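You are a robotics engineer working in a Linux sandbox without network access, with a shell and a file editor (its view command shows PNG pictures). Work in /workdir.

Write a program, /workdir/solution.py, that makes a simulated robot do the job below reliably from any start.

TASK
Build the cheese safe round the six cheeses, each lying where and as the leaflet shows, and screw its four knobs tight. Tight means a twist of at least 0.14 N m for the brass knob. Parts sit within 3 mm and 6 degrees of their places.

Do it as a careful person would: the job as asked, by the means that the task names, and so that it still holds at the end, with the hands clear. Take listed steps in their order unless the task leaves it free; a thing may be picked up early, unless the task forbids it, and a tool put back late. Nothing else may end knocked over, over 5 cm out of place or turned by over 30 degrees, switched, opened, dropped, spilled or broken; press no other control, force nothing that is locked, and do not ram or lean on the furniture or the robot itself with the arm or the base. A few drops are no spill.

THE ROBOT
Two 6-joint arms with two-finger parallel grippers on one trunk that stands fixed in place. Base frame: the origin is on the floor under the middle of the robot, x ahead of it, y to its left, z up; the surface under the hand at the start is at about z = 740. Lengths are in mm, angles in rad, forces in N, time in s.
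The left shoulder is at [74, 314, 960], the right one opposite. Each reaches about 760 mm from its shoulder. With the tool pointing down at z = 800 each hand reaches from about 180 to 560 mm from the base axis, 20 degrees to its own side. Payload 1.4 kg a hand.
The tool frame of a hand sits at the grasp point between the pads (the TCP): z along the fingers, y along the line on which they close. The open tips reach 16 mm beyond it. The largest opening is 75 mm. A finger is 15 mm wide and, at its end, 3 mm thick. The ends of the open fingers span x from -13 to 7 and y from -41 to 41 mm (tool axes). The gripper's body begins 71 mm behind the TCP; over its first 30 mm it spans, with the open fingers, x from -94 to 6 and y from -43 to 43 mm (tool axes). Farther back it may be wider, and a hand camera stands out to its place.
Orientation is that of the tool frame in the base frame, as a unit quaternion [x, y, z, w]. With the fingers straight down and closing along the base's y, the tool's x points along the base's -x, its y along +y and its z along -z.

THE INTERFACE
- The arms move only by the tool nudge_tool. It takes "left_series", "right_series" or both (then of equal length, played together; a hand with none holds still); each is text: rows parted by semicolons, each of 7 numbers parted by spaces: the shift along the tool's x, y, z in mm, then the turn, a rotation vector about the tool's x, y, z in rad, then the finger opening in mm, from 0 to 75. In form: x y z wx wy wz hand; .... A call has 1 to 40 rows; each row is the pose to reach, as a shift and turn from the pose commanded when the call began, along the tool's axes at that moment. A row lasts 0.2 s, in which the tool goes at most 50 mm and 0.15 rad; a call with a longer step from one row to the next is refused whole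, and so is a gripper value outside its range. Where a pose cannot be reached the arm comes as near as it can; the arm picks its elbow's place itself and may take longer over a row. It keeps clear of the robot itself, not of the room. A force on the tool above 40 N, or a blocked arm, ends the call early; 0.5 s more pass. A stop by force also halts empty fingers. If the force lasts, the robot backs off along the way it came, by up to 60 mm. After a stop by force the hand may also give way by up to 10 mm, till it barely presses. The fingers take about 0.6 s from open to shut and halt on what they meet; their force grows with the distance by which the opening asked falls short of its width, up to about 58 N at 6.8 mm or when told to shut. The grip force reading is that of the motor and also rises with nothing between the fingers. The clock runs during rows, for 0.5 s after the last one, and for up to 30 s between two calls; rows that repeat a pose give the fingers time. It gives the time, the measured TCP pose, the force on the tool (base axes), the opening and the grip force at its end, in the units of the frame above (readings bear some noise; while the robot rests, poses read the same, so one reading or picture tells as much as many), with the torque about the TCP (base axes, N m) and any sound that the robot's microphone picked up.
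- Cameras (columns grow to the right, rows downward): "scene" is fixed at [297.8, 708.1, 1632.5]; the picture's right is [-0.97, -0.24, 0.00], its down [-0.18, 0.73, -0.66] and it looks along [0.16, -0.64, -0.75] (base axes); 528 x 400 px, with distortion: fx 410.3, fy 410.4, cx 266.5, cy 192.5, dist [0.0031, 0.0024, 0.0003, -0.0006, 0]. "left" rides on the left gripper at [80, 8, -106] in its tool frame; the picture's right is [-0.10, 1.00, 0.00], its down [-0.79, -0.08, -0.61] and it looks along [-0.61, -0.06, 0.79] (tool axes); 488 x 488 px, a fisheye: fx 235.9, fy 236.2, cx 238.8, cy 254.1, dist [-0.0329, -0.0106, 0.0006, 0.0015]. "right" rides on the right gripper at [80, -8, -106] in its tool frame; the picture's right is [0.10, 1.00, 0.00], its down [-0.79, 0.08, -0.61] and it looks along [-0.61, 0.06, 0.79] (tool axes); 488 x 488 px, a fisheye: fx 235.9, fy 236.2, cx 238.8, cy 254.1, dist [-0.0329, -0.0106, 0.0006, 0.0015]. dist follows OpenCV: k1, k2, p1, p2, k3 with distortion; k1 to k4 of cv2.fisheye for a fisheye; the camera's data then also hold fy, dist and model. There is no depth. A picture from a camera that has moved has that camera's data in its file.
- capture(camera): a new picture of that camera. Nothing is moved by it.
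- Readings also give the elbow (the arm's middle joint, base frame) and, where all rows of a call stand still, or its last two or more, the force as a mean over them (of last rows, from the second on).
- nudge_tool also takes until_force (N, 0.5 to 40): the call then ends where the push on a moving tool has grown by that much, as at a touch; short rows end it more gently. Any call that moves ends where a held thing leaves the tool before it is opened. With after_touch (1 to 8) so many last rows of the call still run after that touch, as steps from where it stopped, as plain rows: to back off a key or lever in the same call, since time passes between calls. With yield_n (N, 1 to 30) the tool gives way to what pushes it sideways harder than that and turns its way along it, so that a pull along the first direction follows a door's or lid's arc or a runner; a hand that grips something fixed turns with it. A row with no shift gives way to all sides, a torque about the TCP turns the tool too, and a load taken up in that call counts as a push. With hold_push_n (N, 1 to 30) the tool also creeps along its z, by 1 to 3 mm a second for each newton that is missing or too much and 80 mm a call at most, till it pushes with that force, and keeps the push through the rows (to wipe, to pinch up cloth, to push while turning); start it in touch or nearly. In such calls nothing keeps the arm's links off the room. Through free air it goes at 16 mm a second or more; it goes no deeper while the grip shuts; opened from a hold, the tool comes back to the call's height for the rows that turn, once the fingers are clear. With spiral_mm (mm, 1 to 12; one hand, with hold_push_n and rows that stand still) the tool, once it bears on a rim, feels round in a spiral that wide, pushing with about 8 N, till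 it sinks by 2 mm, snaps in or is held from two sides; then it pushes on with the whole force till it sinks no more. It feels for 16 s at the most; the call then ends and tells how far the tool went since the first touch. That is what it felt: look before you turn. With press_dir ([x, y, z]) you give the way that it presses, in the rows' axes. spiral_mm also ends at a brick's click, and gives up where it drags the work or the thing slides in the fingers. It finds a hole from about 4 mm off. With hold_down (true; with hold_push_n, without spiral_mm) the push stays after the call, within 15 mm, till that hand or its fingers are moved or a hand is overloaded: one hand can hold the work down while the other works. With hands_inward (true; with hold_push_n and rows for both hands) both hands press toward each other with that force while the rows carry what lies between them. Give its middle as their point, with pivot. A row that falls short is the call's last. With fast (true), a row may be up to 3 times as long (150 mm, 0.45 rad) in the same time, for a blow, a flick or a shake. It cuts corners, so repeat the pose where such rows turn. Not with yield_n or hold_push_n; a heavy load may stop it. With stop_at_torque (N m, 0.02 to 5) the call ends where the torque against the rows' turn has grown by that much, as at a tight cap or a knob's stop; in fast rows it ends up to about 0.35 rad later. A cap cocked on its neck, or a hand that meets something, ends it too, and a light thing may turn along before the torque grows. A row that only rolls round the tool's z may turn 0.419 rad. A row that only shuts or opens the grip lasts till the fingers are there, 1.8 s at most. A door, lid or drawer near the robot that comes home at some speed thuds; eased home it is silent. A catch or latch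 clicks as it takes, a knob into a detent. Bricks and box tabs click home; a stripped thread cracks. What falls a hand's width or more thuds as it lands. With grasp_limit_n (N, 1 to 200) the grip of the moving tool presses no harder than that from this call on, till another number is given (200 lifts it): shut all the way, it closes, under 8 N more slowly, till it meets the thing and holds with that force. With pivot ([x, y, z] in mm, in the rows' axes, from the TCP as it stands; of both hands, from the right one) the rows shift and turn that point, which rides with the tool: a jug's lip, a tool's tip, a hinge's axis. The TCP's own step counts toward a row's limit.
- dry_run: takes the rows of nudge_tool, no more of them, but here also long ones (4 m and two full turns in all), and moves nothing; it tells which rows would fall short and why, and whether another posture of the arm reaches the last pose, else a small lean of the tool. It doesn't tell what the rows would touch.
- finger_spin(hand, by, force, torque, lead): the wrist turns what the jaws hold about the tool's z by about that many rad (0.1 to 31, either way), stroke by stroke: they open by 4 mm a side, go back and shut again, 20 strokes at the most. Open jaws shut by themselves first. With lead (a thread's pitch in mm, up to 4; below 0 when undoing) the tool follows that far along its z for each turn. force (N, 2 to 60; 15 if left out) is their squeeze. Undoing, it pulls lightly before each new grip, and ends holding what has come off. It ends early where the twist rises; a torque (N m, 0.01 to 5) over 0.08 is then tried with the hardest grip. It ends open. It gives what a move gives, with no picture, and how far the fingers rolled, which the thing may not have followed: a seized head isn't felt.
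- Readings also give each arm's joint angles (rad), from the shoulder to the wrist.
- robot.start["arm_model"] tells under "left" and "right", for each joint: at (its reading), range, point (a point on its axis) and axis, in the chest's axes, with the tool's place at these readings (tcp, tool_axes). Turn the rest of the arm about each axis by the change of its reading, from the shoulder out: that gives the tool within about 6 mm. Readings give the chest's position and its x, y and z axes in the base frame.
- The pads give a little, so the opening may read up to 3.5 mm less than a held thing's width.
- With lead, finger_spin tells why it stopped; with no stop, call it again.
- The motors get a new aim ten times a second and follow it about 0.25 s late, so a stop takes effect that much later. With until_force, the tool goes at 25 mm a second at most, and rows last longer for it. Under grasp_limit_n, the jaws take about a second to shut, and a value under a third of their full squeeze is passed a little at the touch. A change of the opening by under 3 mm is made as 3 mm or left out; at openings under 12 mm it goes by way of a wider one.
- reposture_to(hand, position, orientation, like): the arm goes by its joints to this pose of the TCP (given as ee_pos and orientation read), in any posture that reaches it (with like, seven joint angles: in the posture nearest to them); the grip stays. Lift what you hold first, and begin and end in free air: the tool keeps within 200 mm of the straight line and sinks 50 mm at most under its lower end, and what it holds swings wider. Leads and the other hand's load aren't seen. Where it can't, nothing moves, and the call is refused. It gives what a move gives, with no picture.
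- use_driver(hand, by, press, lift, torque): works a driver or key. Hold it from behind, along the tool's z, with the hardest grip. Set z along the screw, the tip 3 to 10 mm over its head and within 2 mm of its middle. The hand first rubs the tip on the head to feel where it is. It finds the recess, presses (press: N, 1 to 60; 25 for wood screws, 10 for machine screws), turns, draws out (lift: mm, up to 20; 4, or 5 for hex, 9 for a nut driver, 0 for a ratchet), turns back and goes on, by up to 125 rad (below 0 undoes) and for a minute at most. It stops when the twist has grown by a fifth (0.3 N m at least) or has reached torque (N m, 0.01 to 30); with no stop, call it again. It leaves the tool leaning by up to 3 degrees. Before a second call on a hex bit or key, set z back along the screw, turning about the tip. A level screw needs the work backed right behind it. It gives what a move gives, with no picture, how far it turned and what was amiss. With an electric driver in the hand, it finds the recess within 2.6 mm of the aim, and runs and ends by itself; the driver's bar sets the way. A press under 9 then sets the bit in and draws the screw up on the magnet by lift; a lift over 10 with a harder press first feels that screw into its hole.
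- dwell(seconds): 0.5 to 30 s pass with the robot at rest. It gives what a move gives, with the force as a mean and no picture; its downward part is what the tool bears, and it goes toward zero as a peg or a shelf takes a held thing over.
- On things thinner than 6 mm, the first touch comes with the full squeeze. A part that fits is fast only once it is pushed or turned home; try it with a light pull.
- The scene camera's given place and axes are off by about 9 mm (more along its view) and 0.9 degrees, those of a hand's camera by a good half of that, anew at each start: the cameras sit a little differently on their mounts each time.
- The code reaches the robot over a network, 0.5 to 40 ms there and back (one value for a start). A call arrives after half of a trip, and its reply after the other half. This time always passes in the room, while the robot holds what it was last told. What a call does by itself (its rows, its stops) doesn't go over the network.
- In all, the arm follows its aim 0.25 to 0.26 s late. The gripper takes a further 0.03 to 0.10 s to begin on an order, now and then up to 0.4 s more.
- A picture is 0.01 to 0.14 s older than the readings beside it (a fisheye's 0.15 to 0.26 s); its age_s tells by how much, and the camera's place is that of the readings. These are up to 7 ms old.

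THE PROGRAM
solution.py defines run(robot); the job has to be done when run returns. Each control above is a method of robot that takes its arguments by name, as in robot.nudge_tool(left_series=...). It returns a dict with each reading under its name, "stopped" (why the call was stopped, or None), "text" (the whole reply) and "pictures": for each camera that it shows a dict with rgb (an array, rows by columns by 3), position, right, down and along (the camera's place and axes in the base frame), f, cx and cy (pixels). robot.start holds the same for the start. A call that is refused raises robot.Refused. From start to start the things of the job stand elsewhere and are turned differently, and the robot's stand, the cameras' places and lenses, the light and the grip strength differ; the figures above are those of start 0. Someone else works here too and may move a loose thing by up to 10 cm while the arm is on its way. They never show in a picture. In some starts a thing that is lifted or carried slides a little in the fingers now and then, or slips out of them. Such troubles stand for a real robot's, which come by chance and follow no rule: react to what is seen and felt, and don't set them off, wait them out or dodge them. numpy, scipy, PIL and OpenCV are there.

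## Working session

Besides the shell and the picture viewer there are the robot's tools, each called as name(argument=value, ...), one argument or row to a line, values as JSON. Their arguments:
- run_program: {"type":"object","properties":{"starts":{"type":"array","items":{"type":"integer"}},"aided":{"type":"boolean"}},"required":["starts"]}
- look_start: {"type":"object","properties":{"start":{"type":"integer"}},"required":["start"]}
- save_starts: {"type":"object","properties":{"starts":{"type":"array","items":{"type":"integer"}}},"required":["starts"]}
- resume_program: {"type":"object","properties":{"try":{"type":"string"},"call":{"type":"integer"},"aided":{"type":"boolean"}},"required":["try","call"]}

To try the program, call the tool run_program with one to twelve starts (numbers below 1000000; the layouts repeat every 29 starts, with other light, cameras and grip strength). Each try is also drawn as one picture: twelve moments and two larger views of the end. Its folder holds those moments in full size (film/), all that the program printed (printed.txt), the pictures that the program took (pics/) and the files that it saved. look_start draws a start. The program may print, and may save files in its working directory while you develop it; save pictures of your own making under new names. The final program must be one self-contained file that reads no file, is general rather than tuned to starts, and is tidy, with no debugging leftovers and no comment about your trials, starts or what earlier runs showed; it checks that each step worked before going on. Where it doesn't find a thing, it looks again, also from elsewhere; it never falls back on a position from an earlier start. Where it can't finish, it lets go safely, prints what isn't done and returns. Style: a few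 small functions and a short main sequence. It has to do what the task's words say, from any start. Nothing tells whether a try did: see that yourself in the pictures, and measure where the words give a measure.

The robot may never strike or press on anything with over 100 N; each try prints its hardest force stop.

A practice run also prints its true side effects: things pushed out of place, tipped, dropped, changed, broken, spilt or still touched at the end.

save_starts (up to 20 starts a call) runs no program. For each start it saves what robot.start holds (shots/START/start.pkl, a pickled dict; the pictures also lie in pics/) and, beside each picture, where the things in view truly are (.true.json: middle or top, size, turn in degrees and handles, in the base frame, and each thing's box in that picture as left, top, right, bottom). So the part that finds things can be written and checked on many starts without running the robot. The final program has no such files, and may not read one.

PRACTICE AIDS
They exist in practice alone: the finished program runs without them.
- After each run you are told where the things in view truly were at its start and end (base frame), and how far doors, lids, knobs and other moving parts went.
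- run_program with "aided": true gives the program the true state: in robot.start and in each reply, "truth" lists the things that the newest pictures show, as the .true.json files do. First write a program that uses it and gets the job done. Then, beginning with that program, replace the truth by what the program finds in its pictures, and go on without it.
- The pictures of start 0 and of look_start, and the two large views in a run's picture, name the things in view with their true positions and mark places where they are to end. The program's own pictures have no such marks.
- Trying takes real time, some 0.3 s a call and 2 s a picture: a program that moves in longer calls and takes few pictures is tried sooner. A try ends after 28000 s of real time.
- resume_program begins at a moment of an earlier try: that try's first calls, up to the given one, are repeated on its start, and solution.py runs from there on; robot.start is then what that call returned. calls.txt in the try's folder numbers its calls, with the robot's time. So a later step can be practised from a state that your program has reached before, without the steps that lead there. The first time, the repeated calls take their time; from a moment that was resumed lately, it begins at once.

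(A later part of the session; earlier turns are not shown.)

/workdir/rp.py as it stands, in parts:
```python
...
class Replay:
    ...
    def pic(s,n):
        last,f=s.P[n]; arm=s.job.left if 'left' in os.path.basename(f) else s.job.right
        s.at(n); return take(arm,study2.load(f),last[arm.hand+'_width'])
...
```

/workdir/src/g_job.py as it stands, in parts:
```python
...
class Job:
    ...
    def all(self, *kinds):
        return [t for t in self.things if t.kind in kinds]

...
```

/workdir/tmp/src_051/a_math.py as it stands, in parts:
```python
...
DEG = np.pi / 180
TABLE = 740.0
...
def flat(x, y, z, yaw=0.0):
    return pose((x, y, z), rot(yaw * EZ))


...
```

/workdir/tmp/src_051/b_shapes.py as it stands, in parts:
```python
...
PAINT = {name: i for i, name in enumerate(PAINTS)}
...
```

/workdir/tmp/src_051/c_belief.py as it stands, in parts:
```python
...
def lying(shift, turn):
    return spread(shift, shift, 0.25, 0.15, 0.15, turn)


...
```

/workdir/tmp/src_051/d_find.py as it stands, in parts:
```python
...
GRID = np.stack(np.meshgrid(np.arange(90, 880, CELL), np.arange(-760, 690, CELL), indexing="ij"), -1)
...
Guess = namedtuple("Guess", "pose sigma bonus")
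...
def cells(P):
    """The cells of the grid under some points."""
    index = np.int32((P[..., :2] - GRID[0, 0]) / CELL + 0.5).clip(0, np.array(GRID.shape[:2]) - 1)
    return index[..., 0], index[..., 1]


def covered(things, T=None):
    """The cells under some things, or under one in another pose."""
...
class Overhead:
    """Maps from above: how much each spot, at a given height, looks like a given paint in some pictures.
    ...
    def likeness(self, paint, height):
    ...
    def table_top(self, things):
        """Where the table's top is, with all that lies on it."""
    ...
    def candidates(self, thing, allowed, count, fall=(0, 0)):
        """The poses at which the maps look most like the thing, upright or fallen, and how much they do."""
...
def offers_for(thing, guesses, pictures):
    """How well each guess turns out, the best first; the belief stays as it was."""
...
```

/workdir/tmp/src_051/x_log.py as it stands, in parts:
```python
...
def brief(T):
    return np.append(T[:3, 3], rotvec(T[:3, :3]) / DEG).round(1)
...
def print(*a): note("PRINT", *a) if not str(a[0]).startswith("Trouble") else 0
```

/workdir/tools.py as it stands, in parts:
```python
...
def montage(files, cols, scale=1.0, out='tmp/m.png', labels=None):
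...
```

```bash
cd /workdir && cat src/d_find.py
```

```text
# ---------------------------------------------------------------- finding things

CELL = 3.0
GRID = np.stack(np.meshgrid(np.arange(90, 880, CELL), np.arange(-760, 690, CELL), indexing="ij"), -1)
TURNS = {"knob": 12, "white": 12, "yellow": 12, "square": 4, "pyramid": 4, "heart": 1, "post": 1}  # else two look alike
NEAR_TURNS = {"post": 4, "post rack": 2, "panel rack": 2}  # so many turns look nearly alike
FALLS = {  # how a thing can lie other than upright: tipped by so many degrees, after a turn by so many
    "knob": [(90, 0), (180, 0)], "white": [(90, 0)], "yellow": [(90, 0)], "square": [(90, 0)],
    "pyramid": [(113, 0), (180, 0)], "heart": [(90, 45), (90, 270)], "log": [(k * 180 / 7, 0) for k in range(2, 8)],
    "post": [(30, 0), (60, 0), (90, 0)]}
Guess = namedtuple("Guess", "pose sigma bonus")
Offer = namedtuple("Offer", "worth match kind guess pose")


def cells(P):
    """The cells of the grid under some points."""
    index = np.int32((P[..., :2] - GRID[0, 0]) / CELL + 0.5).clip(0, np.array(GRID.shape[:2]) - 1)
    return index[..., 0], index[..., 1]


def covered(things, T=None):
    """The cells under some things, or under one in another pose."""
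    mask = np.zeros(GRID.shape[:2], np.uint8)
    for thing in things:
        corners = np.column_stack(cells(apply(thing.pose() if T is None else T, thing.shape.box))[::-1])
        cv2.fillConvexPoly(mask, cv2.convexHull(np.int32(corners)), 1)
    return mask > 0


def distances(mask):
    """How far each cell of the grid lies inside a mask."""
    return cv2.distanceTransform(np.uint8(mask), cv2.DIST_L2, 3) * CELL


def heights(things):
    """A map of how high the table and the tops of some things are."""
    tops = np.full(GRID.shape[:2], TABLE)
    for thing in things:
        top = apply(thing.pose(), thing.shape.solids[0].rings[-1, 0])[2] if thing.kind in SLABS else thing.top()
        tops = np.maximum(tops, top * (distances(covered([thing])) > 5))
    return tops


def resting(shape, R=np.eye(3)):
    """The pose in which a turned shape touches the plane z = 0, with its middle over the origin."""
    return pose(-np.append((R @ shape.middle)[:2], (shape.cloud @ R[2]).min()), R)


def toppled(shape, T, ground):
    """A pose set down on uneven ground as it is, and, if that lowers it, tilted as far as it would fall."""
    turns = np.vstack([(0, 0), *(disc(a * DEG, n=16) for a in range(3, 41, 3))])
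    poses = np.array([pose(apply(T, shape.middle), rot((a, b, 0)) @ T[:3, :3]) for a, b in turns]) @ pose(-shape.middle)
    P = placed(shape.cloud, poses)
    lift = (ground[cells(P)] - P[..., 2]).max(1)
    return [shifted(poses[k], lift[k] * EZ) for k in sorted({0, (lift + 4 * np.hypot(*turns.T)).argmin()})]


def painted(picture, bodies):
    """The paint of each pixel that these bodies or the other arm cover, the last on top; elsewhere 0."""
    C, paints = picture.arm.camera.pose(), np.zeros(picture.raw.shape[:2], np.uint8)
    clouds = [(apply(inv(C) @ b.pose(), s.rings.reshape(-1, 3)), s.paint) for b in bodies for s in b.shape.solids]
    for arm in picture.arm.belief.arms:
        if arm is not picture.arm:
            centres, radius = link_balls(*arm.links()[:2])
            clouds += [(c + radius * np.vstack([np.eye(3), -np.eye(3)]), PAINT["vague"]) for c in apply(inv(C), centres)]
    for X, paint in clouds:
        if np.linalg.norm(X.mean(0)) > 50 and X[:, 2].min() > -40:
            X = X[::len(X) // 40 + 1]
            cv2.fillConvexPoly(paints, cv2.convexHull(np.int32(picture.project((X[:, None] + X).reshape(-1, 3)))), paint)
    return cv2.dilate(paints, np.ones((3, 3)))


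def like_paint(tones, paint, x=np.inf):
    mean, sigma = np.split(TONES[paint] + shade(x) * (1, 1, 1, 0.5, 1, 1), 2, -1)
    return 1 / (1 + (np.sum(((tones - mean) / sigma / (1.8, 1.3, 1.3)) ** 2, -1) / 6) ** 2)


def like_table(tones, clear):
    """How much each pixel looks like the table, in the light or in shadow."""
    blues = tones[clear & (np.abs(tones[..., 1] + 0.3) < 0.12) & (tones[..., 0] > 4)]
    light, blue, green = np.median(np.vstack([blues, TONES[PAINT["table"], :3]]), 0)
    dark = 10 / np.exp(tones[..., 0])
    misfit = ((np.maximum(tones[..., 1] - blue * (1 - dark + 10 / np.exp(light)), 0) / (0.08 + 0.3 * dark)) ** 2
              + ((tones[..., 2] - green) / (0.04 + 0.2 * dark)) ** 2 + (np.maximum(tones[..., 0] - light, 0) / 0.25) ** 4)
    return 1 / (1 + (misfit / 4) ** 2)


def top_view(thing, rest):
    """Marks (x, y, height, paint) on a resting thing and its riders as seen from above, and on the table round it."""
    cloud = apply(rest, thing.shape.points)
    low, high = cloud.min(0)[:2] - 14, cloud.max(0)[:2] + 14
    step = np.clip((high - low).max() / 60, 1, 3)
    xy = np.stack(np.meshgrid(*(np.arange(a, b, step) for a, b in zip(low, high)), indexing="ij"), -1)
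    height, paint = np.zeros(xy.shape[:2]), np.zeros(xy.shape[:2], np.uint8)
    rays = unit(np.dstack([xy, np.full(xy.shape[:2], -1e5)])).reshape(-1, 3)
    for part in thing.with_riders():
        T = inv(part.pose()) @ thing.pose() @ inv(rest)
        for solid in part.shape.solids:
            z = 1e5 + (solid.hit(apply(T, 1e5 * EZ), rays @ T[:3, :3].T)[0] * rays[:, 2]).reshape(height.shape)
            paint[z > height], height = solid.paint, np.maximum(height, z)
    depth, away = (cv2.distanceTransform(np.uint8(m), cv2.DIST_L2, 3) * step for m in (paint > 0, paint == 0))
    marks, some = np.dstack([xy, np.round(height / 8) * 8, paint]), np.random.default_rng(0).permutation
    rim = (depth > 2) & ((depth < 10) | (paint == PAINT["mat"]) | (height > 100))
    rim &= (paint != PAINT["hole"]) & (paint != PAINT["vague"]) & ((paint != PAINT["brass"]) | (height.max() < 100))
    inside = np.vstack([some(marks[(paint == p) & rim])[:60] for p in np.unique(paint[rim])])
    around = some(marks[(away > 3) & (away < 9)])[:50]
    around[:, 2] = np.round(min(cloud[:, 2].max(), 56) / 12) * 8
    return ([(x, y, z, int(p)) for x, y, z, p in group] for group in (inside, around))


class Overhead:
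    """Maps from above: how much each spot, at a given height, looks like a given paint in some pictures.

    Known things are left out, but for slabs that something may lie on: where these are bare, they count as table.
    """

    def __init__(self, pictures):
        bodies = pictures[0].arm.belief.bodies()
        standing = [b for b in bodies if not isinstance(b.parent, Linkage)]
        slabs = [b for b in standing if b.kind in SLABS]
        self.ground, self.tops, self.views, self.maps = heights(slabs), heights(standing), [], {}
        for picture in pictures:
            C, tones = picture.recall().arm.camera.pose(), picture.tones(picture.rgb)
            clear = picture.shows(np.moveaxis(np.indices(tones.shape[:2]), 0, 2))
            clear &= painted(picture, [b for b in bodies if b not in slabs]) == 0
            paints = painted(picture, sorted(slabs, key=Frame.top))
            bare = np.maximum(like_table(tones, clear), np.minimum(1.5 * like_paint(tones, paints), 0.85) * (paints > 0))
            self.views.append((picture, C, np.float32(np.dstack([tones, bare, clear]))))

    def likeness(self, paint, height):
        if (paint, height) not in self.maps:
            total, weights = 0.005 * (paint == PAINT["table"]), 0.01
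            for picture, C, layers in self.views:
                X = np.float32(apply(inv(C), np.dstack([GRID, self.ground + height])))
                far, seen = np.linalg.norm(X, axis=2), cv2.remap(layers, np.float32(picture.project(X)), None, 1)
                weight, table = seen[..., 4] * (350 / far) ** 3 * (C[2, 3] - TABLE) / far, seen[..., 3]
                like = (1.4 * table if paint == PAINT["table"]
                        else (1 - table ** 2) * like_paint(seen[..., :3], paint, GRID[:, :1, 0]))
                total, weights = total + weight * like, weights + weight
            self.maps[paint, height] = np.float32(np.minimum(total / weights, 1))
        return self.maps[paint, height]

    def table_top(self, things):
        """Where the table's top is, with all that lies on it."""
        seen = cv2.morphologyEx(np.uint8(self.likeness(PAINT["table"], 0) > 0.5), cv2.MORPH_OPEN, np.ones((3, 3)))
        _, labels, stats, _ = cv2.connectedComponentsWithStats(seen)
        top = (labels == 1 + stats[1:, -1].argmax()) | covered(things)
        ends = top[:, np.abs(GRID[0, :, 1]) > 470].sum(1)  # between the ends, the robot's stand is as blue as the table
        top[:np.flatnonzero(ends[:100] < ends[100:150].mean() / 2).max(initial=0) + 1] = top[:, [0, -1]] = False
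        return cv2.morphologyEx(np.pad(np.uint8(top), 20), cv2.MORPH_CLOSE, np.ones((35, 35)))[20:-20, 20:-20] > 0

    def candidates(self, thing, allowed, count, fall=(0, 0)):
        """The poses at which the maps look most like the thing, upright or fallen, and how much they do."""
        rest = resting(thing.shape, rot(fall[0] * DEG * EY) @ rot(fall[1] * DEG * EZ))
        inside, around = top_view(thing, rest)
        folds = 1 if fall[0] % 180 else TURNS.get(thing.kind, 2)
        yaws = np.arange(0, 360 / folds if folds < 12 else 1, 4 if np.ptp(thing.shape.box, axis=0).max() > 120 else 12) * DEG

        def match(marks, yaw):
            total = np.zeros(np.add(GRID.shape[:2], 120), np.float32)
            for x, y, height, paint in marks:
                i, j = 60 - np.round(rot(yaw * EZ)[:2, :2] @ (x, y) / CELL).astype(int)
                total[i:i + len(GRID), j:j + GRID.shape[1]] += self.likeness(paint, height)
            return total[60:-60, 60:-60] / len(marks)
        scores = np.empty((len(yaws), *allowed.shape), np.float32)
        for k, yaw in enumerate(yaws):
            scores[k] = (match(inside, yaw) * match(around, yaw)) ** 2 * allowed
        for _ in range(count):
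            k, i, j = np.unravel_index(scores.argmax(), scores.shape)
            if scores[k, i, j] > 0.02:
                yield flat(*GRID[i, j], self.ground[i, j], yaws[k]) @ rest, scores[k, i, j]
            turn = np.abs(np.angle(np.exp(1j * folds * (yaws - yaws[k])))) / folds
            scores[turn < 0.5, max(i - 5, 0):i + 6, max(j - 5, 0):j + 7] = 0

    def standing(self, thing, count, sigma=lying(3, 5)):
        """Guesses at where a thing stands upright on the table."""
        others = [t for t in thing.belief.things if t.known and t.parent is None]
        table = self.table_top(others)
        free = ~covered(others) & (np.cumsum(table.any(1))[:, None] > 10 if thing.kind in SLABS else table)
        return [Guess(T, sigma, 0.3 * likeness) for T, likeness in self.candidates(thing, free, count + 3)]

    def anywhere(self, thing, count, allowed):
        """Guesses at where and how a thing has come to lie."""
        falls = [(0, 0)] + FALLS.get(thing.kind, [])
        found = [option for fall in falls for option in self.candidates(thing, allowed, count, fall)]
        found += [(flat(*(T[:2, 3] + aside), 0, yaw_of(T)), 0) for T in thing.trail[-1:] for aside in [0, *disc(10, n=6)]]
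        guesses, last = [], thing.trail[-1]
        gentle = thing.kind in SMALL and last[2, 2] > 0.85 and last[2, 3] < TABLE + 30  # it will hardly have tipped over
        for T, likeness in found:
            bonus = 0.1 * likeness - (0.03 + 0.05 * gentle) * (T[2, 2] < 0.9)
            poses = toppled(thing.shape, T, self.tops)
            if likeness or not poses[1:]:
                guesses.append(Guess(T if likeness else poses[0], lying(4, 6), bonus))
            if poses[1:]:
                guesses += [Guess(leaning, spread(4, 4, 4, 8, 8, 6), bonus - 0.04) for leaning in poses]
        return guesses


def panel_signs(picture, P):
    """How much a picture speaks for a wooden frame, and for gauze, at some points, beyond what known things explain."""
    C = picture.recall().arm.camera.pose()
    uv, sight = picture.project(apply(inv(C), P)).reshape(len(P), -1, 2), P.reshape(-1, 3) - C[:3, 3]
    warm = np.clip(picture.tones(picture.colours(uv))[..., 1].ravel() / 0.3 - 1, 0, 1)
    depth, paint, _ = cast_rays(picture, unit(sight))
    seen = (depth + 6 > np.linalg.norm(sight, axis=1)) & picture.shows(uv).ravel()
    frame = warm * (2.1 - (TONES[paint, 1] > 0.15)) - 1
    gauze = (1 - warm) * (0.55 + 0.7 * (TONES[paint, 1] > 0.3)) - 0.5
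    return np.reshape(seen * [frame, gauze], (2, *P.shape[:3]))


def panel_guesses(panel, pictures, spot, step=5, rim=21):
    """Guesses at how a panel stands, leans or lies round a spot."""
    P = np.moveaxis(np.mgrid[0:230:step, -270:270:step, -270:270:step], 0, 3)[..., ::-1] + (*spot[:2], TABLE + 4)
    signs, options, guesses = np.float32(np.mean([panel_signs(picture, P) for picture in pictures], 0)), [], []
    rings = [rect(panel.shape.high[0] - inset, PANEL_HEIGHT / 2 - inset) for inset in (7, 24)]
    marks = np.array([np.vstack(np.linspace(ring, np.roll(ring, 1, 0), 5, False)) @ (EX, EZ) for ring in rings])
    for yaw, tilt, roll in itertools.product(range(0, 360, 6), range(0, 91, 10), (0, 12, -12, 45, -45, 90)):
        R = rot(yaw * DEG * EZ) @ rot(tilt * DEG * EX) @ rot(roll * DEG * EY)
        offsets = np.round(marks @ R.T / step).astype(int)[..., ::-1]
        half = np.array([offsets[..., 0].max(), rim, rim])
        score = sum(layer[tuple(map(slice, half + offset, offset - half - 1))]
                    for layer, ring in zip(signs, offsets) for offset in ring) / len(marks[0]) - 0.03 * bool(roll)
        T = pose(P[tuple(np.unravel_index(score.argmax(), score.shape) + half)], R) @ pose(-panel.shape.middle)
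        options.append(Guess(T, spread(4, 4, 4, 5, 5, 4), 0.3 * score.max()))
    for option in sorted(options, key=lambda guess: -guess.bonus)[:200]:
        if option.bonus > 0.06 and all(np.hypot(*np.multiply(gap(g.pose, option.pose), (1, 60))) > 10 for g in guesses):
            guesses.append(option)
    return guesses[:30]


def grooves_turn(picture, post):
    """By how many quarters a standing post is turned beyond what is believed, going by the dark notches in its top."""
    eye, sides = inv(picture.arm.camera.pose()), np.array([post.pose() @ flat(0, 0, 0, k * np.pi / 2) for k in range(4)])
    P = placed(np.array([(10, y, POST_HEIGHT) for y in (-9, 0, 9)]), eye @ sides)
    notched = np.clip(tone(picture.colours(picture.project(P)))[..., 0] @ (0.5, -1, 0.5), 0, 1)
    notched[np.linalg.norm(P[:, 1], axis=1).argmax()] = 0.5  # the stud hides the far side
    return np.argmax(notched + np.roll(notched, -1))


def try_pose(thing, guess, pictures):
    """Fits a thing from a guessed pose in the pictures that show it best, and tells how well it matched."""
    T, group, worth = guess.pose, thing.with_riders(), []
    thing.put(None, T, guess.sigma, flat(*apply(T, thing.shape.middle)[:2], T[2, 3], yaw_of(T)))
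    for picture in pictures:
        far = np.linalg.norm(picture.recall().arm.camera.pose()[:3, 3] - T[:3, 3])
        worth.append(edges_in_view(picture, group) / far ** 2)
    best = [pictures[i] for i in np.argsort(worth)[::-1][:3 if pictures[5:] else 5] if worth[i] > 0]
    effort = (12, 12) if guess.sigma[0] > 10 else (7, 5)
    return overall([score for picture in best for score in fit(picture.recall(), group, *effort).values()])


def buried(thing):
    """The share of a thing that would lie inside others."""
    P = apply(thing.pose(), thing.shape.points - 3 * (thing.shape.left + thing.shape.right))[::4]
    others = [t for t in thing.belief.things if t.known and not t.rides_on(thing)]
    return np.mean(np.any([t.shape.distance(apply(inv(t.pose()), P)) < 0 for t in others] + [P[:, 2] < TABLE - 4], 0))


def offers_for(thing, guesses, pictures):
    """How well each guess turns out, the best first; the belief stays as it was."""
    belief, offers = thing.belief, []
    for guess in guesses:
        saved = belief.mean.copy(), belief.cov.copy()
        match = try_pose(thing, guess, pictures) * (buried(thing) < 0.45)
        offers.append(Offer(match + guess.bonus, match, thing.kind, guess, thing.pose()))
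        (belief.mean, belief.cov), thing.known = saved, False
    return sorted(offers, key=lambda offer: -offer.worth)


def improved(thing, offers, pictures):
    """Tries the best offers again, turned and shifted, for things that look nearly the same then."""
    def variants(offers, asides):
        return [o.guess._replace(pose=o.pose @ flat(*aside, 0, 2 * np.pi * k / n))
                for o in offers for aside in asides for k in range(n)]
    n = NEAR_TURNS.get(thing.kind, 0)
    for step in range(5 * bool(n and offers)):
        before = offers[0]
        guesses = variants(offers[:1], disc(14, n=6)) if step > 1 else variants(offers[:4 - 2 * step], [(0, 0)])
        offers = sorted(offers + offers_for(thing, guesses, pictures), key=lambda offer: -offer.worth)
        if step and offers[0].match > 0.7 or step > 1 and offers[0].worth < before.worth + 0.02:
            break
    return offers


def find(things, pictures, least, guesser=Overhead.standing, **options):
    """Looks for things in some pictures; the best matches claim their places first."""
    for thing in things:
        thing.known = False
    if not things or not pictures:
        return
    overhead, offers = Overhead(pictures), []
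    for kind in dict.fromkeys(t.kind for t in things):
        thing, *more = [t for t in things if t.kind == kind]
        guesses = guesser(overhead, thing, 1 + len(more), **options)
        offers += improved(thing, offers_for(thing, guesses, pictures), pictures)
    for offer in sorted(offers, key=lambda offer: -offer.worth):
        thing = next((t for t in things if t.kind == offer.kind and not t.known), None)
        rivals = [t.middle() for t in things[0].belief.things if t.known and (t in things or t.kind == offer.kind)]
        if thing and offer.match > least and all(np.linalg.norm(p - apply(offer.pose, thing.shape.middle)) > 19 for p in rivals):
            try_pose(thing, offer.guess, pictures)
    note("  offers", [(o.kind, round(o.match, 2), o.pose[:3, 3].round(), round(np.arccos(o.pose[2, 2] * .99999) / DEG), round(yaw_of(o.pose) / DEG)) for o in sorted(offers, key=lambda o: -o[0])[:5] if len(things) < 4])
```

```bash
cd /workdir && cat dev.py rp.py | head -120; ls runs/053_start159/pics | head -40
```

```text
import glob, pickle, json, os, sys, time
from tools import montage
for f in sorted(glob.glob('/workdir/src/[a-h]_*.py')): exec(compile(open(f).read(),f,'exec'))
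np.set_printoptions(precision=2,suppress=True,linewidth=170)
def start(s): return pickle.load(open('/workdir/shots/%d/start.pkl'%s,'rb'))
def log(run,s='*'): return pickle.load(open(glob.glob('/workdir/runs/%03d_start%s/log.pkl'%(run,s))[0],'rb'))
def cam_pose(p): return pose(p["position"], np.column_stack([p["right"], p["down"], p["along"]]))
def truth(s):
    T=[]
    for f in glob.glob('/workdir/shots/%d/pics/*.true.json'%(s%29)):
        for t in json.load(open(f))['things']:
            if not any(u['name']==t['name'] and np.linalg.norm(np.subtract(u['centre'],t['centre']))<3 for u in T): T.append(t)
    return T
def reading(r,h):
    T=fk(SIDE[h],np.delete(r[h+'_joint angles'],2)); T[:3,3]=r[h+'_ee_pos']; return T
def world(r):
    b=Belief(); arms={}
    for h in SIDE:
        T=reading(r,h); arms[h]=Linkage(b,SIDE[h],ik(SIDE[h],T),inv(T)@cam_pose(r['pictures'][h]))
    return b,arms
def take(arm,p,w=75.0):
    arm.set_reading(ik(arm.side,cam_pose(p)@inv(arm.mount)),w); return Picture(p,arm)
def overlay(pic,bodies,scale=3,box=None,found=True):
    im=(255*(pic.raw[...,::-1]/255.)**.75).astype(np.uint8)
    if box is None: box=(0,0,488,488)
    x0,y0,x1,y1=box
    im=cv2.resize(im[y0:y1,x0:x1],None,fx=scale,fy=scale,interpolation=cv2.INTER_CUBIC)
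    for b,(i,s) in visible_edges(pic,bodies).items():
        uv,n,J=edge_geometry(pic,b,i); o,w=search_edges(pic,uv,n,s,np.full(len(i),.7))
        for p,ww in zip(uv,w):
            cv2.circle(im,tuple((((p-(x0,y0)+.5)*scale-.5)*16).astype(int)),16 if scale<5 else 24,(0,255,0) if ww>.5 else (0,0,255),-1,cv2.LINE_AA,4)
    return im[::-1,::-1].copy()
def crop(pic,body,bodies=None,size=480):
    uv=pic.project(apply(inv(pic.arm.camera.pose())@body.pose(),body.shape.points)); c=(uv.min(0)+uv.max(0))/2; r=int(min(243,(uv.max(0)-uv.min(0)).max()/2+6))
    c=np.clip(c,r,488-r).astype(int)
    im=overlay(pic,bodies or [body],size/(2*r),(c[0]-r,c[1]-r,c[0]+r,c[1]+r)); return cv2.resize(im,(size,size))
KIND={'short gauze panel':'short','marble base':'base','wooden roof':'roof','round white cheese':'white','log cheese':'log','slatted shelf':'shelf','heart cheese':'heart','long gauze panel':'long','grooved post':'post','pyramid cheese':'pyramid','round yellow cheese':'yellow','square cheese':'square'}
def true_pose(t):
    k=KIND[t['name']]; return flat(*t['centre'][:2],t['foot_top_z'][0]+(TENON if k=='post' else 0),t['yaw']*DEG)
def from_truth(b,T):
    for t in T:
        k=KIND[t['name']]; b.things.append(Frame(b,k).put(None,true_pose(t),lying(.6,.5) if k not in('post','short','long') else spread(.6,.6,1.5,.5,.5,.5)))
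    for k,ns in (('post rack',('post',)),('panel rack',('short','long'))):
        P=[t.pose() for t in b.things if t.kind in ns]
        if len(P)==4: b.things.append(Frame(b,k).put(None,flat(*np.mean(P,0)[:2,3],TABLE,yaw_of(P[0])),lying(1,.6)))
def shots(L):
    last=L[0]
    for r in L:
        if 'left_width' in r: last=r
        for h,p in r.get('pictures',{}).items():
            if h in SIDE: yield h,p,last
def retake(arms,h,p,last):
    for o in SIDE:
        if o!=h: arms[o].set_reading(ik(SIDE[o],reading(last,o)),last[o+'_width'])
    return take(arms[h],p,last[h+'_width'])
def pixel_rays(pic,uv):
    d=(uv-pic.centre)/pic.focal; r=np.linalg.norm(d,axis=-1)+1e-9; t=r.copy()
    for _ in range(6): t=r/np.polyval([*pic.dist[::-1],1],t*t)
    return np.concatenate([d*(np.sin(t)/r)[...,None],np.cos(t)[...,None]],-1)
def paint_samples(pic):
    uv=np.stack(np.meshgrid(np.arange(0,488,2.),np.arange(0,340,2.)),-1); C=pic.arm.camera.pose()
    R=pixel_rays(pic,uv).reshape(-1,3)@C[:3,:3].T; d,p,u=cast_rays(pic,R); X=C[:3,3]+R*d[:,None]
    code=(p*3+np.where(u>.9,0,np.where(abs(u)<.35,1,2))).reshape(uv.shape[:2]).astype(np.uint8); k=np.ones((3,3),np.uint8)
    ok=((cv2.erode(code,k)==cv2.dilate(code,k))&pic.shows(uv)).ravel()&(d<600)&((p!=0)|((X[:,0]>330)&(X[:,0]<700)&(X[:,1]>-550)&(X[:,1]<450)))
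    return code.ravel()[ok],tone(pic.rgb[:340:2,::2]).reshape(-1,3)[ok]
def log(run,s='*'):
    L=pickle.load(open(glob.glob('/workdir/runs/%03d_start%s/log.pkl'%(run,s))[0],'rb'))
    for r in L:
        for p in r.get('pictures',{}).values():
            if p['rgb'].ndim<3: p['rgb']=cv2.imdecode(p['rgb'],1)
    return L
exec(compile(open('/workdir/src/x_log.py').read(),'x_log','exec'))
del print; sys.tracebacklimit=-4 if 0 else 8
def note(*a):
    if "offers" not in str(a[0]) or os.environ.get("V"): print(*[round(float(x), 2) if isinstance(x, (float, np.floating)) else x for x in a])
def rdir(run,s='*'): return glob.glob('/workdir/runs/%03d_start%s'%(run,s))[0]
def ck(run,name,s='*'): return restore(rdir(run,s)+'/ck_%s.pkl'%name)
def snaps(run,ns,s='*',cols=3,size=520,kinds=None,dots=True,half=None):
    ims=[]
    for n in ns:
        j,rows=pickle.load(open(rdir(run,s)+'/snaps/%04d.pkl'%n,'rb')); im=(255*(cv2.imdecode(j,1)/255.)**.7).astype(np.uint8)
        sel=[r[1] for r in rows if (r[0] in kinds if kinds else not r[0].startswith('finger'))] or [np.array([[0,0],[487,487.]])]
        uv=np.vstack(sel); c=(uv.min(0)+uv.max(0))/2; r=half or int(min(243,(uv.max(0)-uv.min(0)).max()/2+25)); c=np.clip(c,r,488-r).astype(int); k=size/(2*r)
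        im=cv2.resize(im[c[1]-r:c[1]+r,c[0]-r:c[0]+r],(size,size),interpolation=cv2.INTER_CUBIC)
        for kind,uv,w in rows*dots:
            for p,ww in zip(uv,w): cv2.circle(im,tuple((((p-c+r+.5)*k-.5)*16).astype(int)),18,(0,255,0) if ww>.5 else (0,0,255),-1,cv2.LINE_AA,4)
        ims.append(im[::-1,::-1].copy())
    montage(ims,cols,labels=ns)
def plan_view(job,k=.6):
    im=np.where(job.table[...,None],(90,60,40),(20,20,20)).astype(np.uint8); im=cv2.resize(im,None,fx=3*k,fy=3*k,interpolation=0)
    for t in sorted([t for t in job.things if t.known],key=lambda t:t.pose()[2,3]+t.shape.high[2]):
        P=cv2.convexHull(((apply(t.pose(),t.shape.cloud)[:,1::-1]-GRID[0,0,::-1])*k).astype(np.int32)); cv2.polylines(im,[P],True,(255,255,255),1)
    im=im[::-1,::-1].copy()
    for t in job.things:
        if t.known and t.kind in SMALL:
            p=(t.pose()[1::-1,3]-GRID[0,0,::-1])*k; cv2.putText(im,t.kind[:2],(int(im.shape[1]-p[0]-7),int(im.shape[0]-p[1]+3)),0,.35,(0,255,255),1)
    return im
"""Replay helpers: pictures and readings of a run"""
from dev import *
import study2
class Replay:
    def __init__(s,run,start,name):
        s.job=ck(run,name,start); s.L={r['n']:r for r in log(run,start)}; s.P={r['n']:(last,f) for r,last,f in study2.pictures(run,start)}
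    def at(s,n):
        while 'left_width' not in s.L[n]: n-=1
        for a in s.job.arms: a.read(s.L[n])
    def pic(s,n):
        last,f=s.P[n]; arm=s.job.left if 'left' in os.path.basename(f) else s.job.right
        s.at(n); return take(arm,study2.load(f),last[arm.hand+'_width'])
    def truth(s,n,name): return [t for t in study2.things(s.L[n]) if name in t['name']]
000_left.json
000_left.png
000_right.json
000_right.png
000_scene.json
000_scene.png
003_right.json
003_right.png
006_right.json
006_right.png
008_right.json
008_right.png
011_right.json
011_right.png
013_right.json
013_right.png
016_right.json
016_right.png
020_left.json
020_left.png
022_left.json
022_left.png
025_left.json
025_left.png
027_left.json
027_left.png
029_left.json
029_left.png
032_left.json
032_left.png
036_right.json
036_right.png
038_right.json
038_right.png
041_right.json
041_right.png
043_right.json
043_right.png
046_right.json
046_right.png
```

```bash
cd /workdir && export OMP_NUM_THREADS=1 && grep -v "offers\|see " runs/053_start159/notes.txt | cut -c1-130 | sed -n 1,8p; cat tools.py | head -30; python - <<'E'
import sys; sys.path.insert(0,'/workdir')
import cv2,glob,numpy as np
from tools import montage
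d='runs/053_start159/pics/'
fs=['000_scene','000_right','000_left','008_right','025_left','027_left']
ims=[cv2.resize(cv2.imread(d+f+'.png'),(488,488))[::(1 if 'scene' in f else -1),::(1 if 'scene' in f else -1)].copy() for f in fs]
montage(ims,3,labels=fs)
E
```

```text
[  27    49] MISSING ['log']
[  27    49] CHECKPOINT survey
[  31    87] CHECKPOINT look31
[  31    87] SEARCH log [ 270. -100.  740.]  [ 572.6 -272.7  740.     0.     0.    97.3] 0.05
[  41   113] CHECKPOINT look41
[  41   113] SEARCH log [ 573. -273.  754.] close
[  45   123] CHECKPOINT look45
[  45   123] SEARCH log [ 480. -100.  740.]  [ 554.3 -343.8  740.    -0.    -0.   152.6] 0.01
import cv2, numpy as np, json, pickle, glob, os
def montage(files, cols, scale=1.0, out='tmp/m.png', labels=None):
    ims=[cv2.imread(f) if isinstance(f,str) else f for f in files]
    ims=[cv2.resize(i,None,fx=scale,fy=scale,interpolation=cv2.INTER_CUBIC if scale>1 else cv2.INTER_AREA) for i in ims]
    h=max(i.shape[0] for i in ims); w=max(i.shape[1] for i in ims)
    rows=(len(ims)+cols-1)//cols
    M=np.zeros((rows*h,cols*w,3),np.uint8)
    for k,i in enumerate(ims):
        r,c=divmod(k,cols); M[r*h:r*h+i.shape[0],c*w:c*w+i.shape[1]]=i
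        if labels: cv2.putText(M,str(labels[k]),(c*w+4,r*h+16),0,0.55,(0,255,0),2)
    cv2.imwrite(out,M)
```

View /workdir/tmp/m.png

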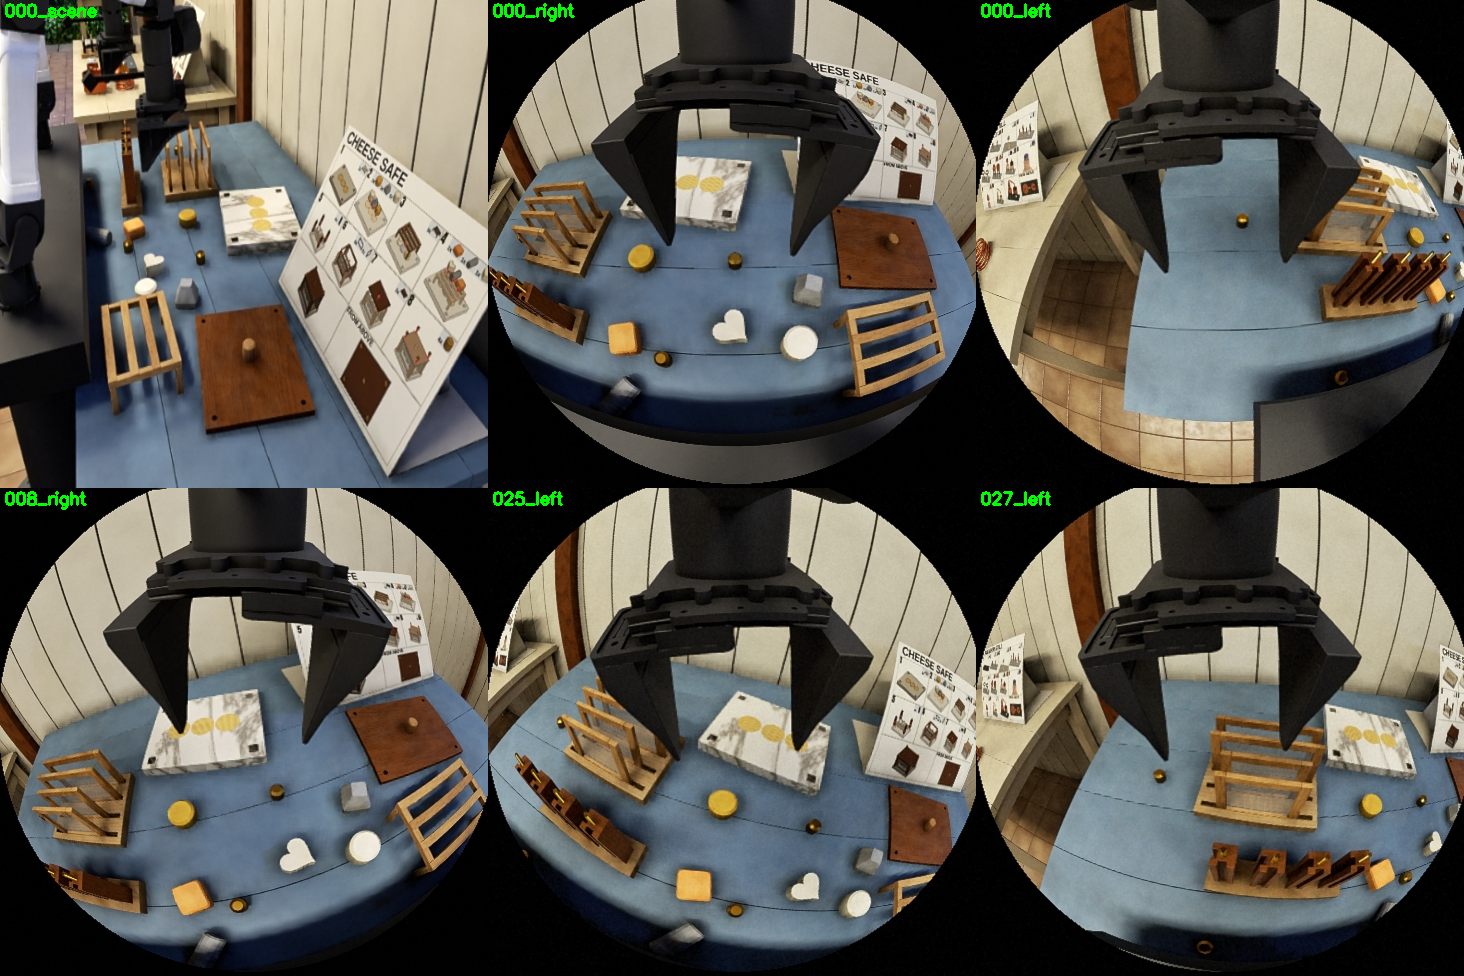

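```bash
cd /workdir && export OMP_NUM_THREADS=1 && grep "offers" runs/053_start159/notes.txt | cut -c1-330 | sed -e 's/array//g; s/np.float64//g' | sed -n 8,16p; cat > tmp/t1.py <<'E'
import sys; sys.path.insert(0,'/workdir')
from rp import *
R=Replay(53,159,'survey'); job=R.job
ns=sorted(n for n in R.P if n<=27); print(ns)
pics=[R.pic(n) for n in ns]
t=job.all('log')[0]
o=Overhead(pics)
others = [t for t in job.things if t.known and t.parent is None]
table=o.table_top(others)
T=flat(186,32,TABLE,-125*DEG)
print('table there',table[cells(T[:3,3])], 'first row', GRID[np.flatnonzero(table.any(1))[0],0,0])
for P,l in o.candidates(t,~covered(others)&table,8): print(brief(P),l)
near=np.linalg.norm(GRID-T[:2,3],axis=2)<20
for P,l in o.candidates(t,near*10,2): print('near',brief(P),l/10)
print([ (round(x.match,2),brief(x.pose)) for x in offers_for(t,[Guess(T,lying(3,5),0),Guess(T@flat(0,0,0,np.pi/2),lying(3,5),0)],pics)])
ims=[(255*np.clip(o.likeness(p,h),0,1)).astype(np.uint8)[::-1,::-1] for p,h in ((PAINT['table'],0),(PAINT['table'],16),(t.shape.solids[0].paint,24))]+[np.uint8(table*255)[::-1,::-1]]
montage([cv2.cvtColor(i,cv2.COLOR_GRAY2BGR) for i in ims],2,1.5)
E
python tmp/t1.py; grep -n "def shade" -A8 src/*.py; grep -n "^TONES" -B8 -A12 src/*.py | cut -c1-170
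```

```text
[  31    87]   offers [('log', (0.45), ([ 573., -273.,  740.]), 0, 97), ('log', (0.37), ([ 567., -277.,  740.]), 0, 130), ('log', (0.33), ([761., 132., 740.]), 0, 37), ('log', (0.32), ([781.,  24., 740.]), 0, 151), ('log', (0.25), ([598., -36., 819.]), 4,
[  41   113]   offers [('log', (0.4), ([ 580., -270.,  739.]), 10, 108), ('log', (0.15), ([ 284., -606.,  740.]), 0, 83), ('log', (0.14), ([ 321., -599.,  740.]), 0, 87), ('log', (0.11), ([ 302., -608.,  740.]), 0, 98), ('log', (0.1), ([ 338., -605.,  740
[  45   123]   offers [('log', (0.57), ([ 554., -344.,  740.]), 0, 153), ('log', (0.42), ([ 563., -291.,  740.]), 0, 155), ('log', (0.34), ([ 568., -279.,  740.]), 0, 120), ('log', (0.32), ([ 551., -324.,  740.]), 0, 155), ('log', (0.19), ([602., -30., 81
[  55   146]   offers [('log', (0.47), ([747.,  43., 740.]), 0, 172), ('log', (0.44), ([742.,   9., 740.]), 0, 4), ('log', (0.49), ([ 551., -344.,  742.]), 2, 152), ('log', (0.32), ([748., -17., 740.]), 0, 170), ('log', (0.13), ([600., -31., 821.]), 4, 76
[  60   161]   offers [('log', (0.51), ([ 541., -339.,  740.]), 0, 142), ('log', (0.37), ([ 570., -246.,  740.]), 0, 93), ('log', (0.34), ([ 557., -261.,  740.]), 0, 17), ('log', (0.32), ([ 562., -259.,  740.]), 0, 145), ('log', (0.26), ([598., -33., 822.
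[  71   187]   offers [('log', (0.38), ([749.,  27., 740.]), 0, 9), ('log', (0.29), ([750., -10., 740.]), 0, 8), ('log', (0.34), ([598., -32., 818.]), 4, 84), ('log', (0.23), ([ 567., -269.,  740.]), 0, 98), ('log', (0.28), ([ 539., -337.,  744.]), 4, 132
[  75   202]   offers [('log', (0.44), ([ 567., -275.,  740.]), 0, 114), ('log', (0.39), ([ 543., -336.,  740.]), 0, 157), ('log', (0.39), ([ 537., -354.,  740.]), 0, 137), ('log', (0.37), ([ 548., -312.,  740.]), 0, 162), ('log', (0.2), ([594., -31., 819
[  85   226]   offers [('log', (0.36), ([ 570., -272.,  737.]), 1, 109), ('log', (0.14), ([ 271., -609.,  740.]), 0, 102), ('log', (0.14), ([ 300., -610.,  740.]), 0, 112), ('log', (0.12), ([ 318., -598.,  740.]), 0, 86), ('log', (0.1), ([ 339., -605.,  7
[  89   236]   offers [('log', (0.36), ([762.,  37., 740.]), 0, 12), ('log', (0.34), ([760.,  16., 740.]), 0, -2), ('log', (0.26), ([756., 119., 740.]), 0, 0), ('log', (0.25), ([755., 138., 740.]), 0, 2), ('log', (0.23), ([598., -29., 819.]), 5, 87)]
[3, 5, 7, 9, 11, 13, 16, 18, 20, 22, 24, 26]
table there True first row 111.0
[ 126. -592.  740.    0.    0.    0.] 0.3019448
[ 564. -292.  740.    0.    0.   12.] 0.30012527
[ 123. -571.  740.    0.    0.    0.] 0.27406627
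[ 126. -610.  740.    0.    0.    0.] 0.27119836
[ 564. -271.  740.    0.    0.   12.] 0.26891363
[ 558. -292.  740.    0.    0.  156.] 0.2611225
[807. 305. 740.   0.   0. 168.] 0.25462675
[801. 158. 740.   0.   0. 156.] 0.2538044
near [204.  38. 740.   0.   0. 168.] 0.21812768
near [183.  32. 740.   0.   0.  48.] 0.21057872
[(np.float64(0.61), array([ 182.7,   33.3,  740.1,    0. ,   -0. , -118.4])), (np.float64(0.37), array([187.3,  30.9, 739.9,   0. ,   0. , -41.1]))]
src/c_belief.py:238:def shade(x):
src/c_belief.py-239-    """What is added to tones and their spreads so far ahead of the robot, whose shadow may fall there."""
src/c_belief.py-240-    return np.multiply.outer(np.clip((260 - x) / 50, 0, 1), (-0.7, 0, 0, 0.6, 0.1, 0.04))
src/c_belief.py-241-
src/c_belief.py-242-
src/c_belief.py-243-def expected(paint, upward, P):
src/c_belief.py-244-    tones = TONES[paint] + shade(P[:, 0]) * ((P[:, 2] < TABLE + 80) & (paint != PAINT["black"]))[:, None]
src/c_belief.py-245-    tones[:, 0] -= np.where(paint == PAINT["black"], 0, 0.7 * (1 - np.clip(upward, 0, 1)))
src/c_belief.py-246-    return tones
src/b_shapes.py-5-    "table": (4.75, -0.25, 0.02, 0.45, 0.12, 0.04), "marble": (5.33, 0.1, 0.02, 0.3, 0.11, 0.04),
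src/b_shapes.py-6-    "mat": (5.15, 0.68, 0.21, 0.3, 0.2, 0.07), "hole": (3.9, 0.35, 0.05, 0.6, 0.4, 0.1),
src/b_shapes.py-7-    "pine": (4.85, 0.8, 0.11, 0.42, 0.25, 0.06), "teak": (4.3, 1.2, 0.03, 0.42, 0.33, 0.12),
src/b_shapes.py-8-    "brass": (4.4, 1.2, 0.33, 0.7, 0.4, 0.15), "white": (5.45, 0.13, 0.03, 0.3, 0.13, 0.04),
src/b_shapes.py-9-    "yellow": (5.0, 1.2, 0.39, 0.35, 0.28, 0.08), "orange": (5.05, 1.05, 0.2, 0.35, 0.28, 0.07),
src/b_shapes.py-10-    "grey": (5.15, 0.09, 0.01, 0.3, 0.11, 0.04), "black": (3.6, 0.2, 0.02, 0.55, 0.25, 0.07),
src/b_shapes.py-11-    "vague": (4.7, 0.2, 0.04, 0.6, 0.5, 0.1)}
src/b_shapes.py-12-PAINT = {name: i for i, name in enumerate(PAINTS)}
src/b_shapes.py:13:TONES = np.array(list(PAINTS.values()))
src/b_shapes.py-14-
src/b_shapes.py-15-
src/b_shapes.py-16-def rect(a, b, x=0.0, y=0.0):
src/b_shapes.py-17-    return np.array([(-a, -b), (a, -b), (a, b), (-a, b)]) + (x, y)
src/b_shapes.py-18-
src/b_shapes.py-19-
src/b_shapes.py-20-def disc(r, x=0.0, y=0.0, n=20):
src/b_shapes.py-21-    a = np.arange(n) * 2 * np.pi / n
src/b_shapes.py-22-    return np.column_stack([np.cos(a), np.sin(a)]) * r * (1 + 3.3 / n ** 2) + (x, y)
src/b_shapes.py-23-
src/b_shapes.py-24-
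src/b_shapes.py-25-def rounded(a, r):
```

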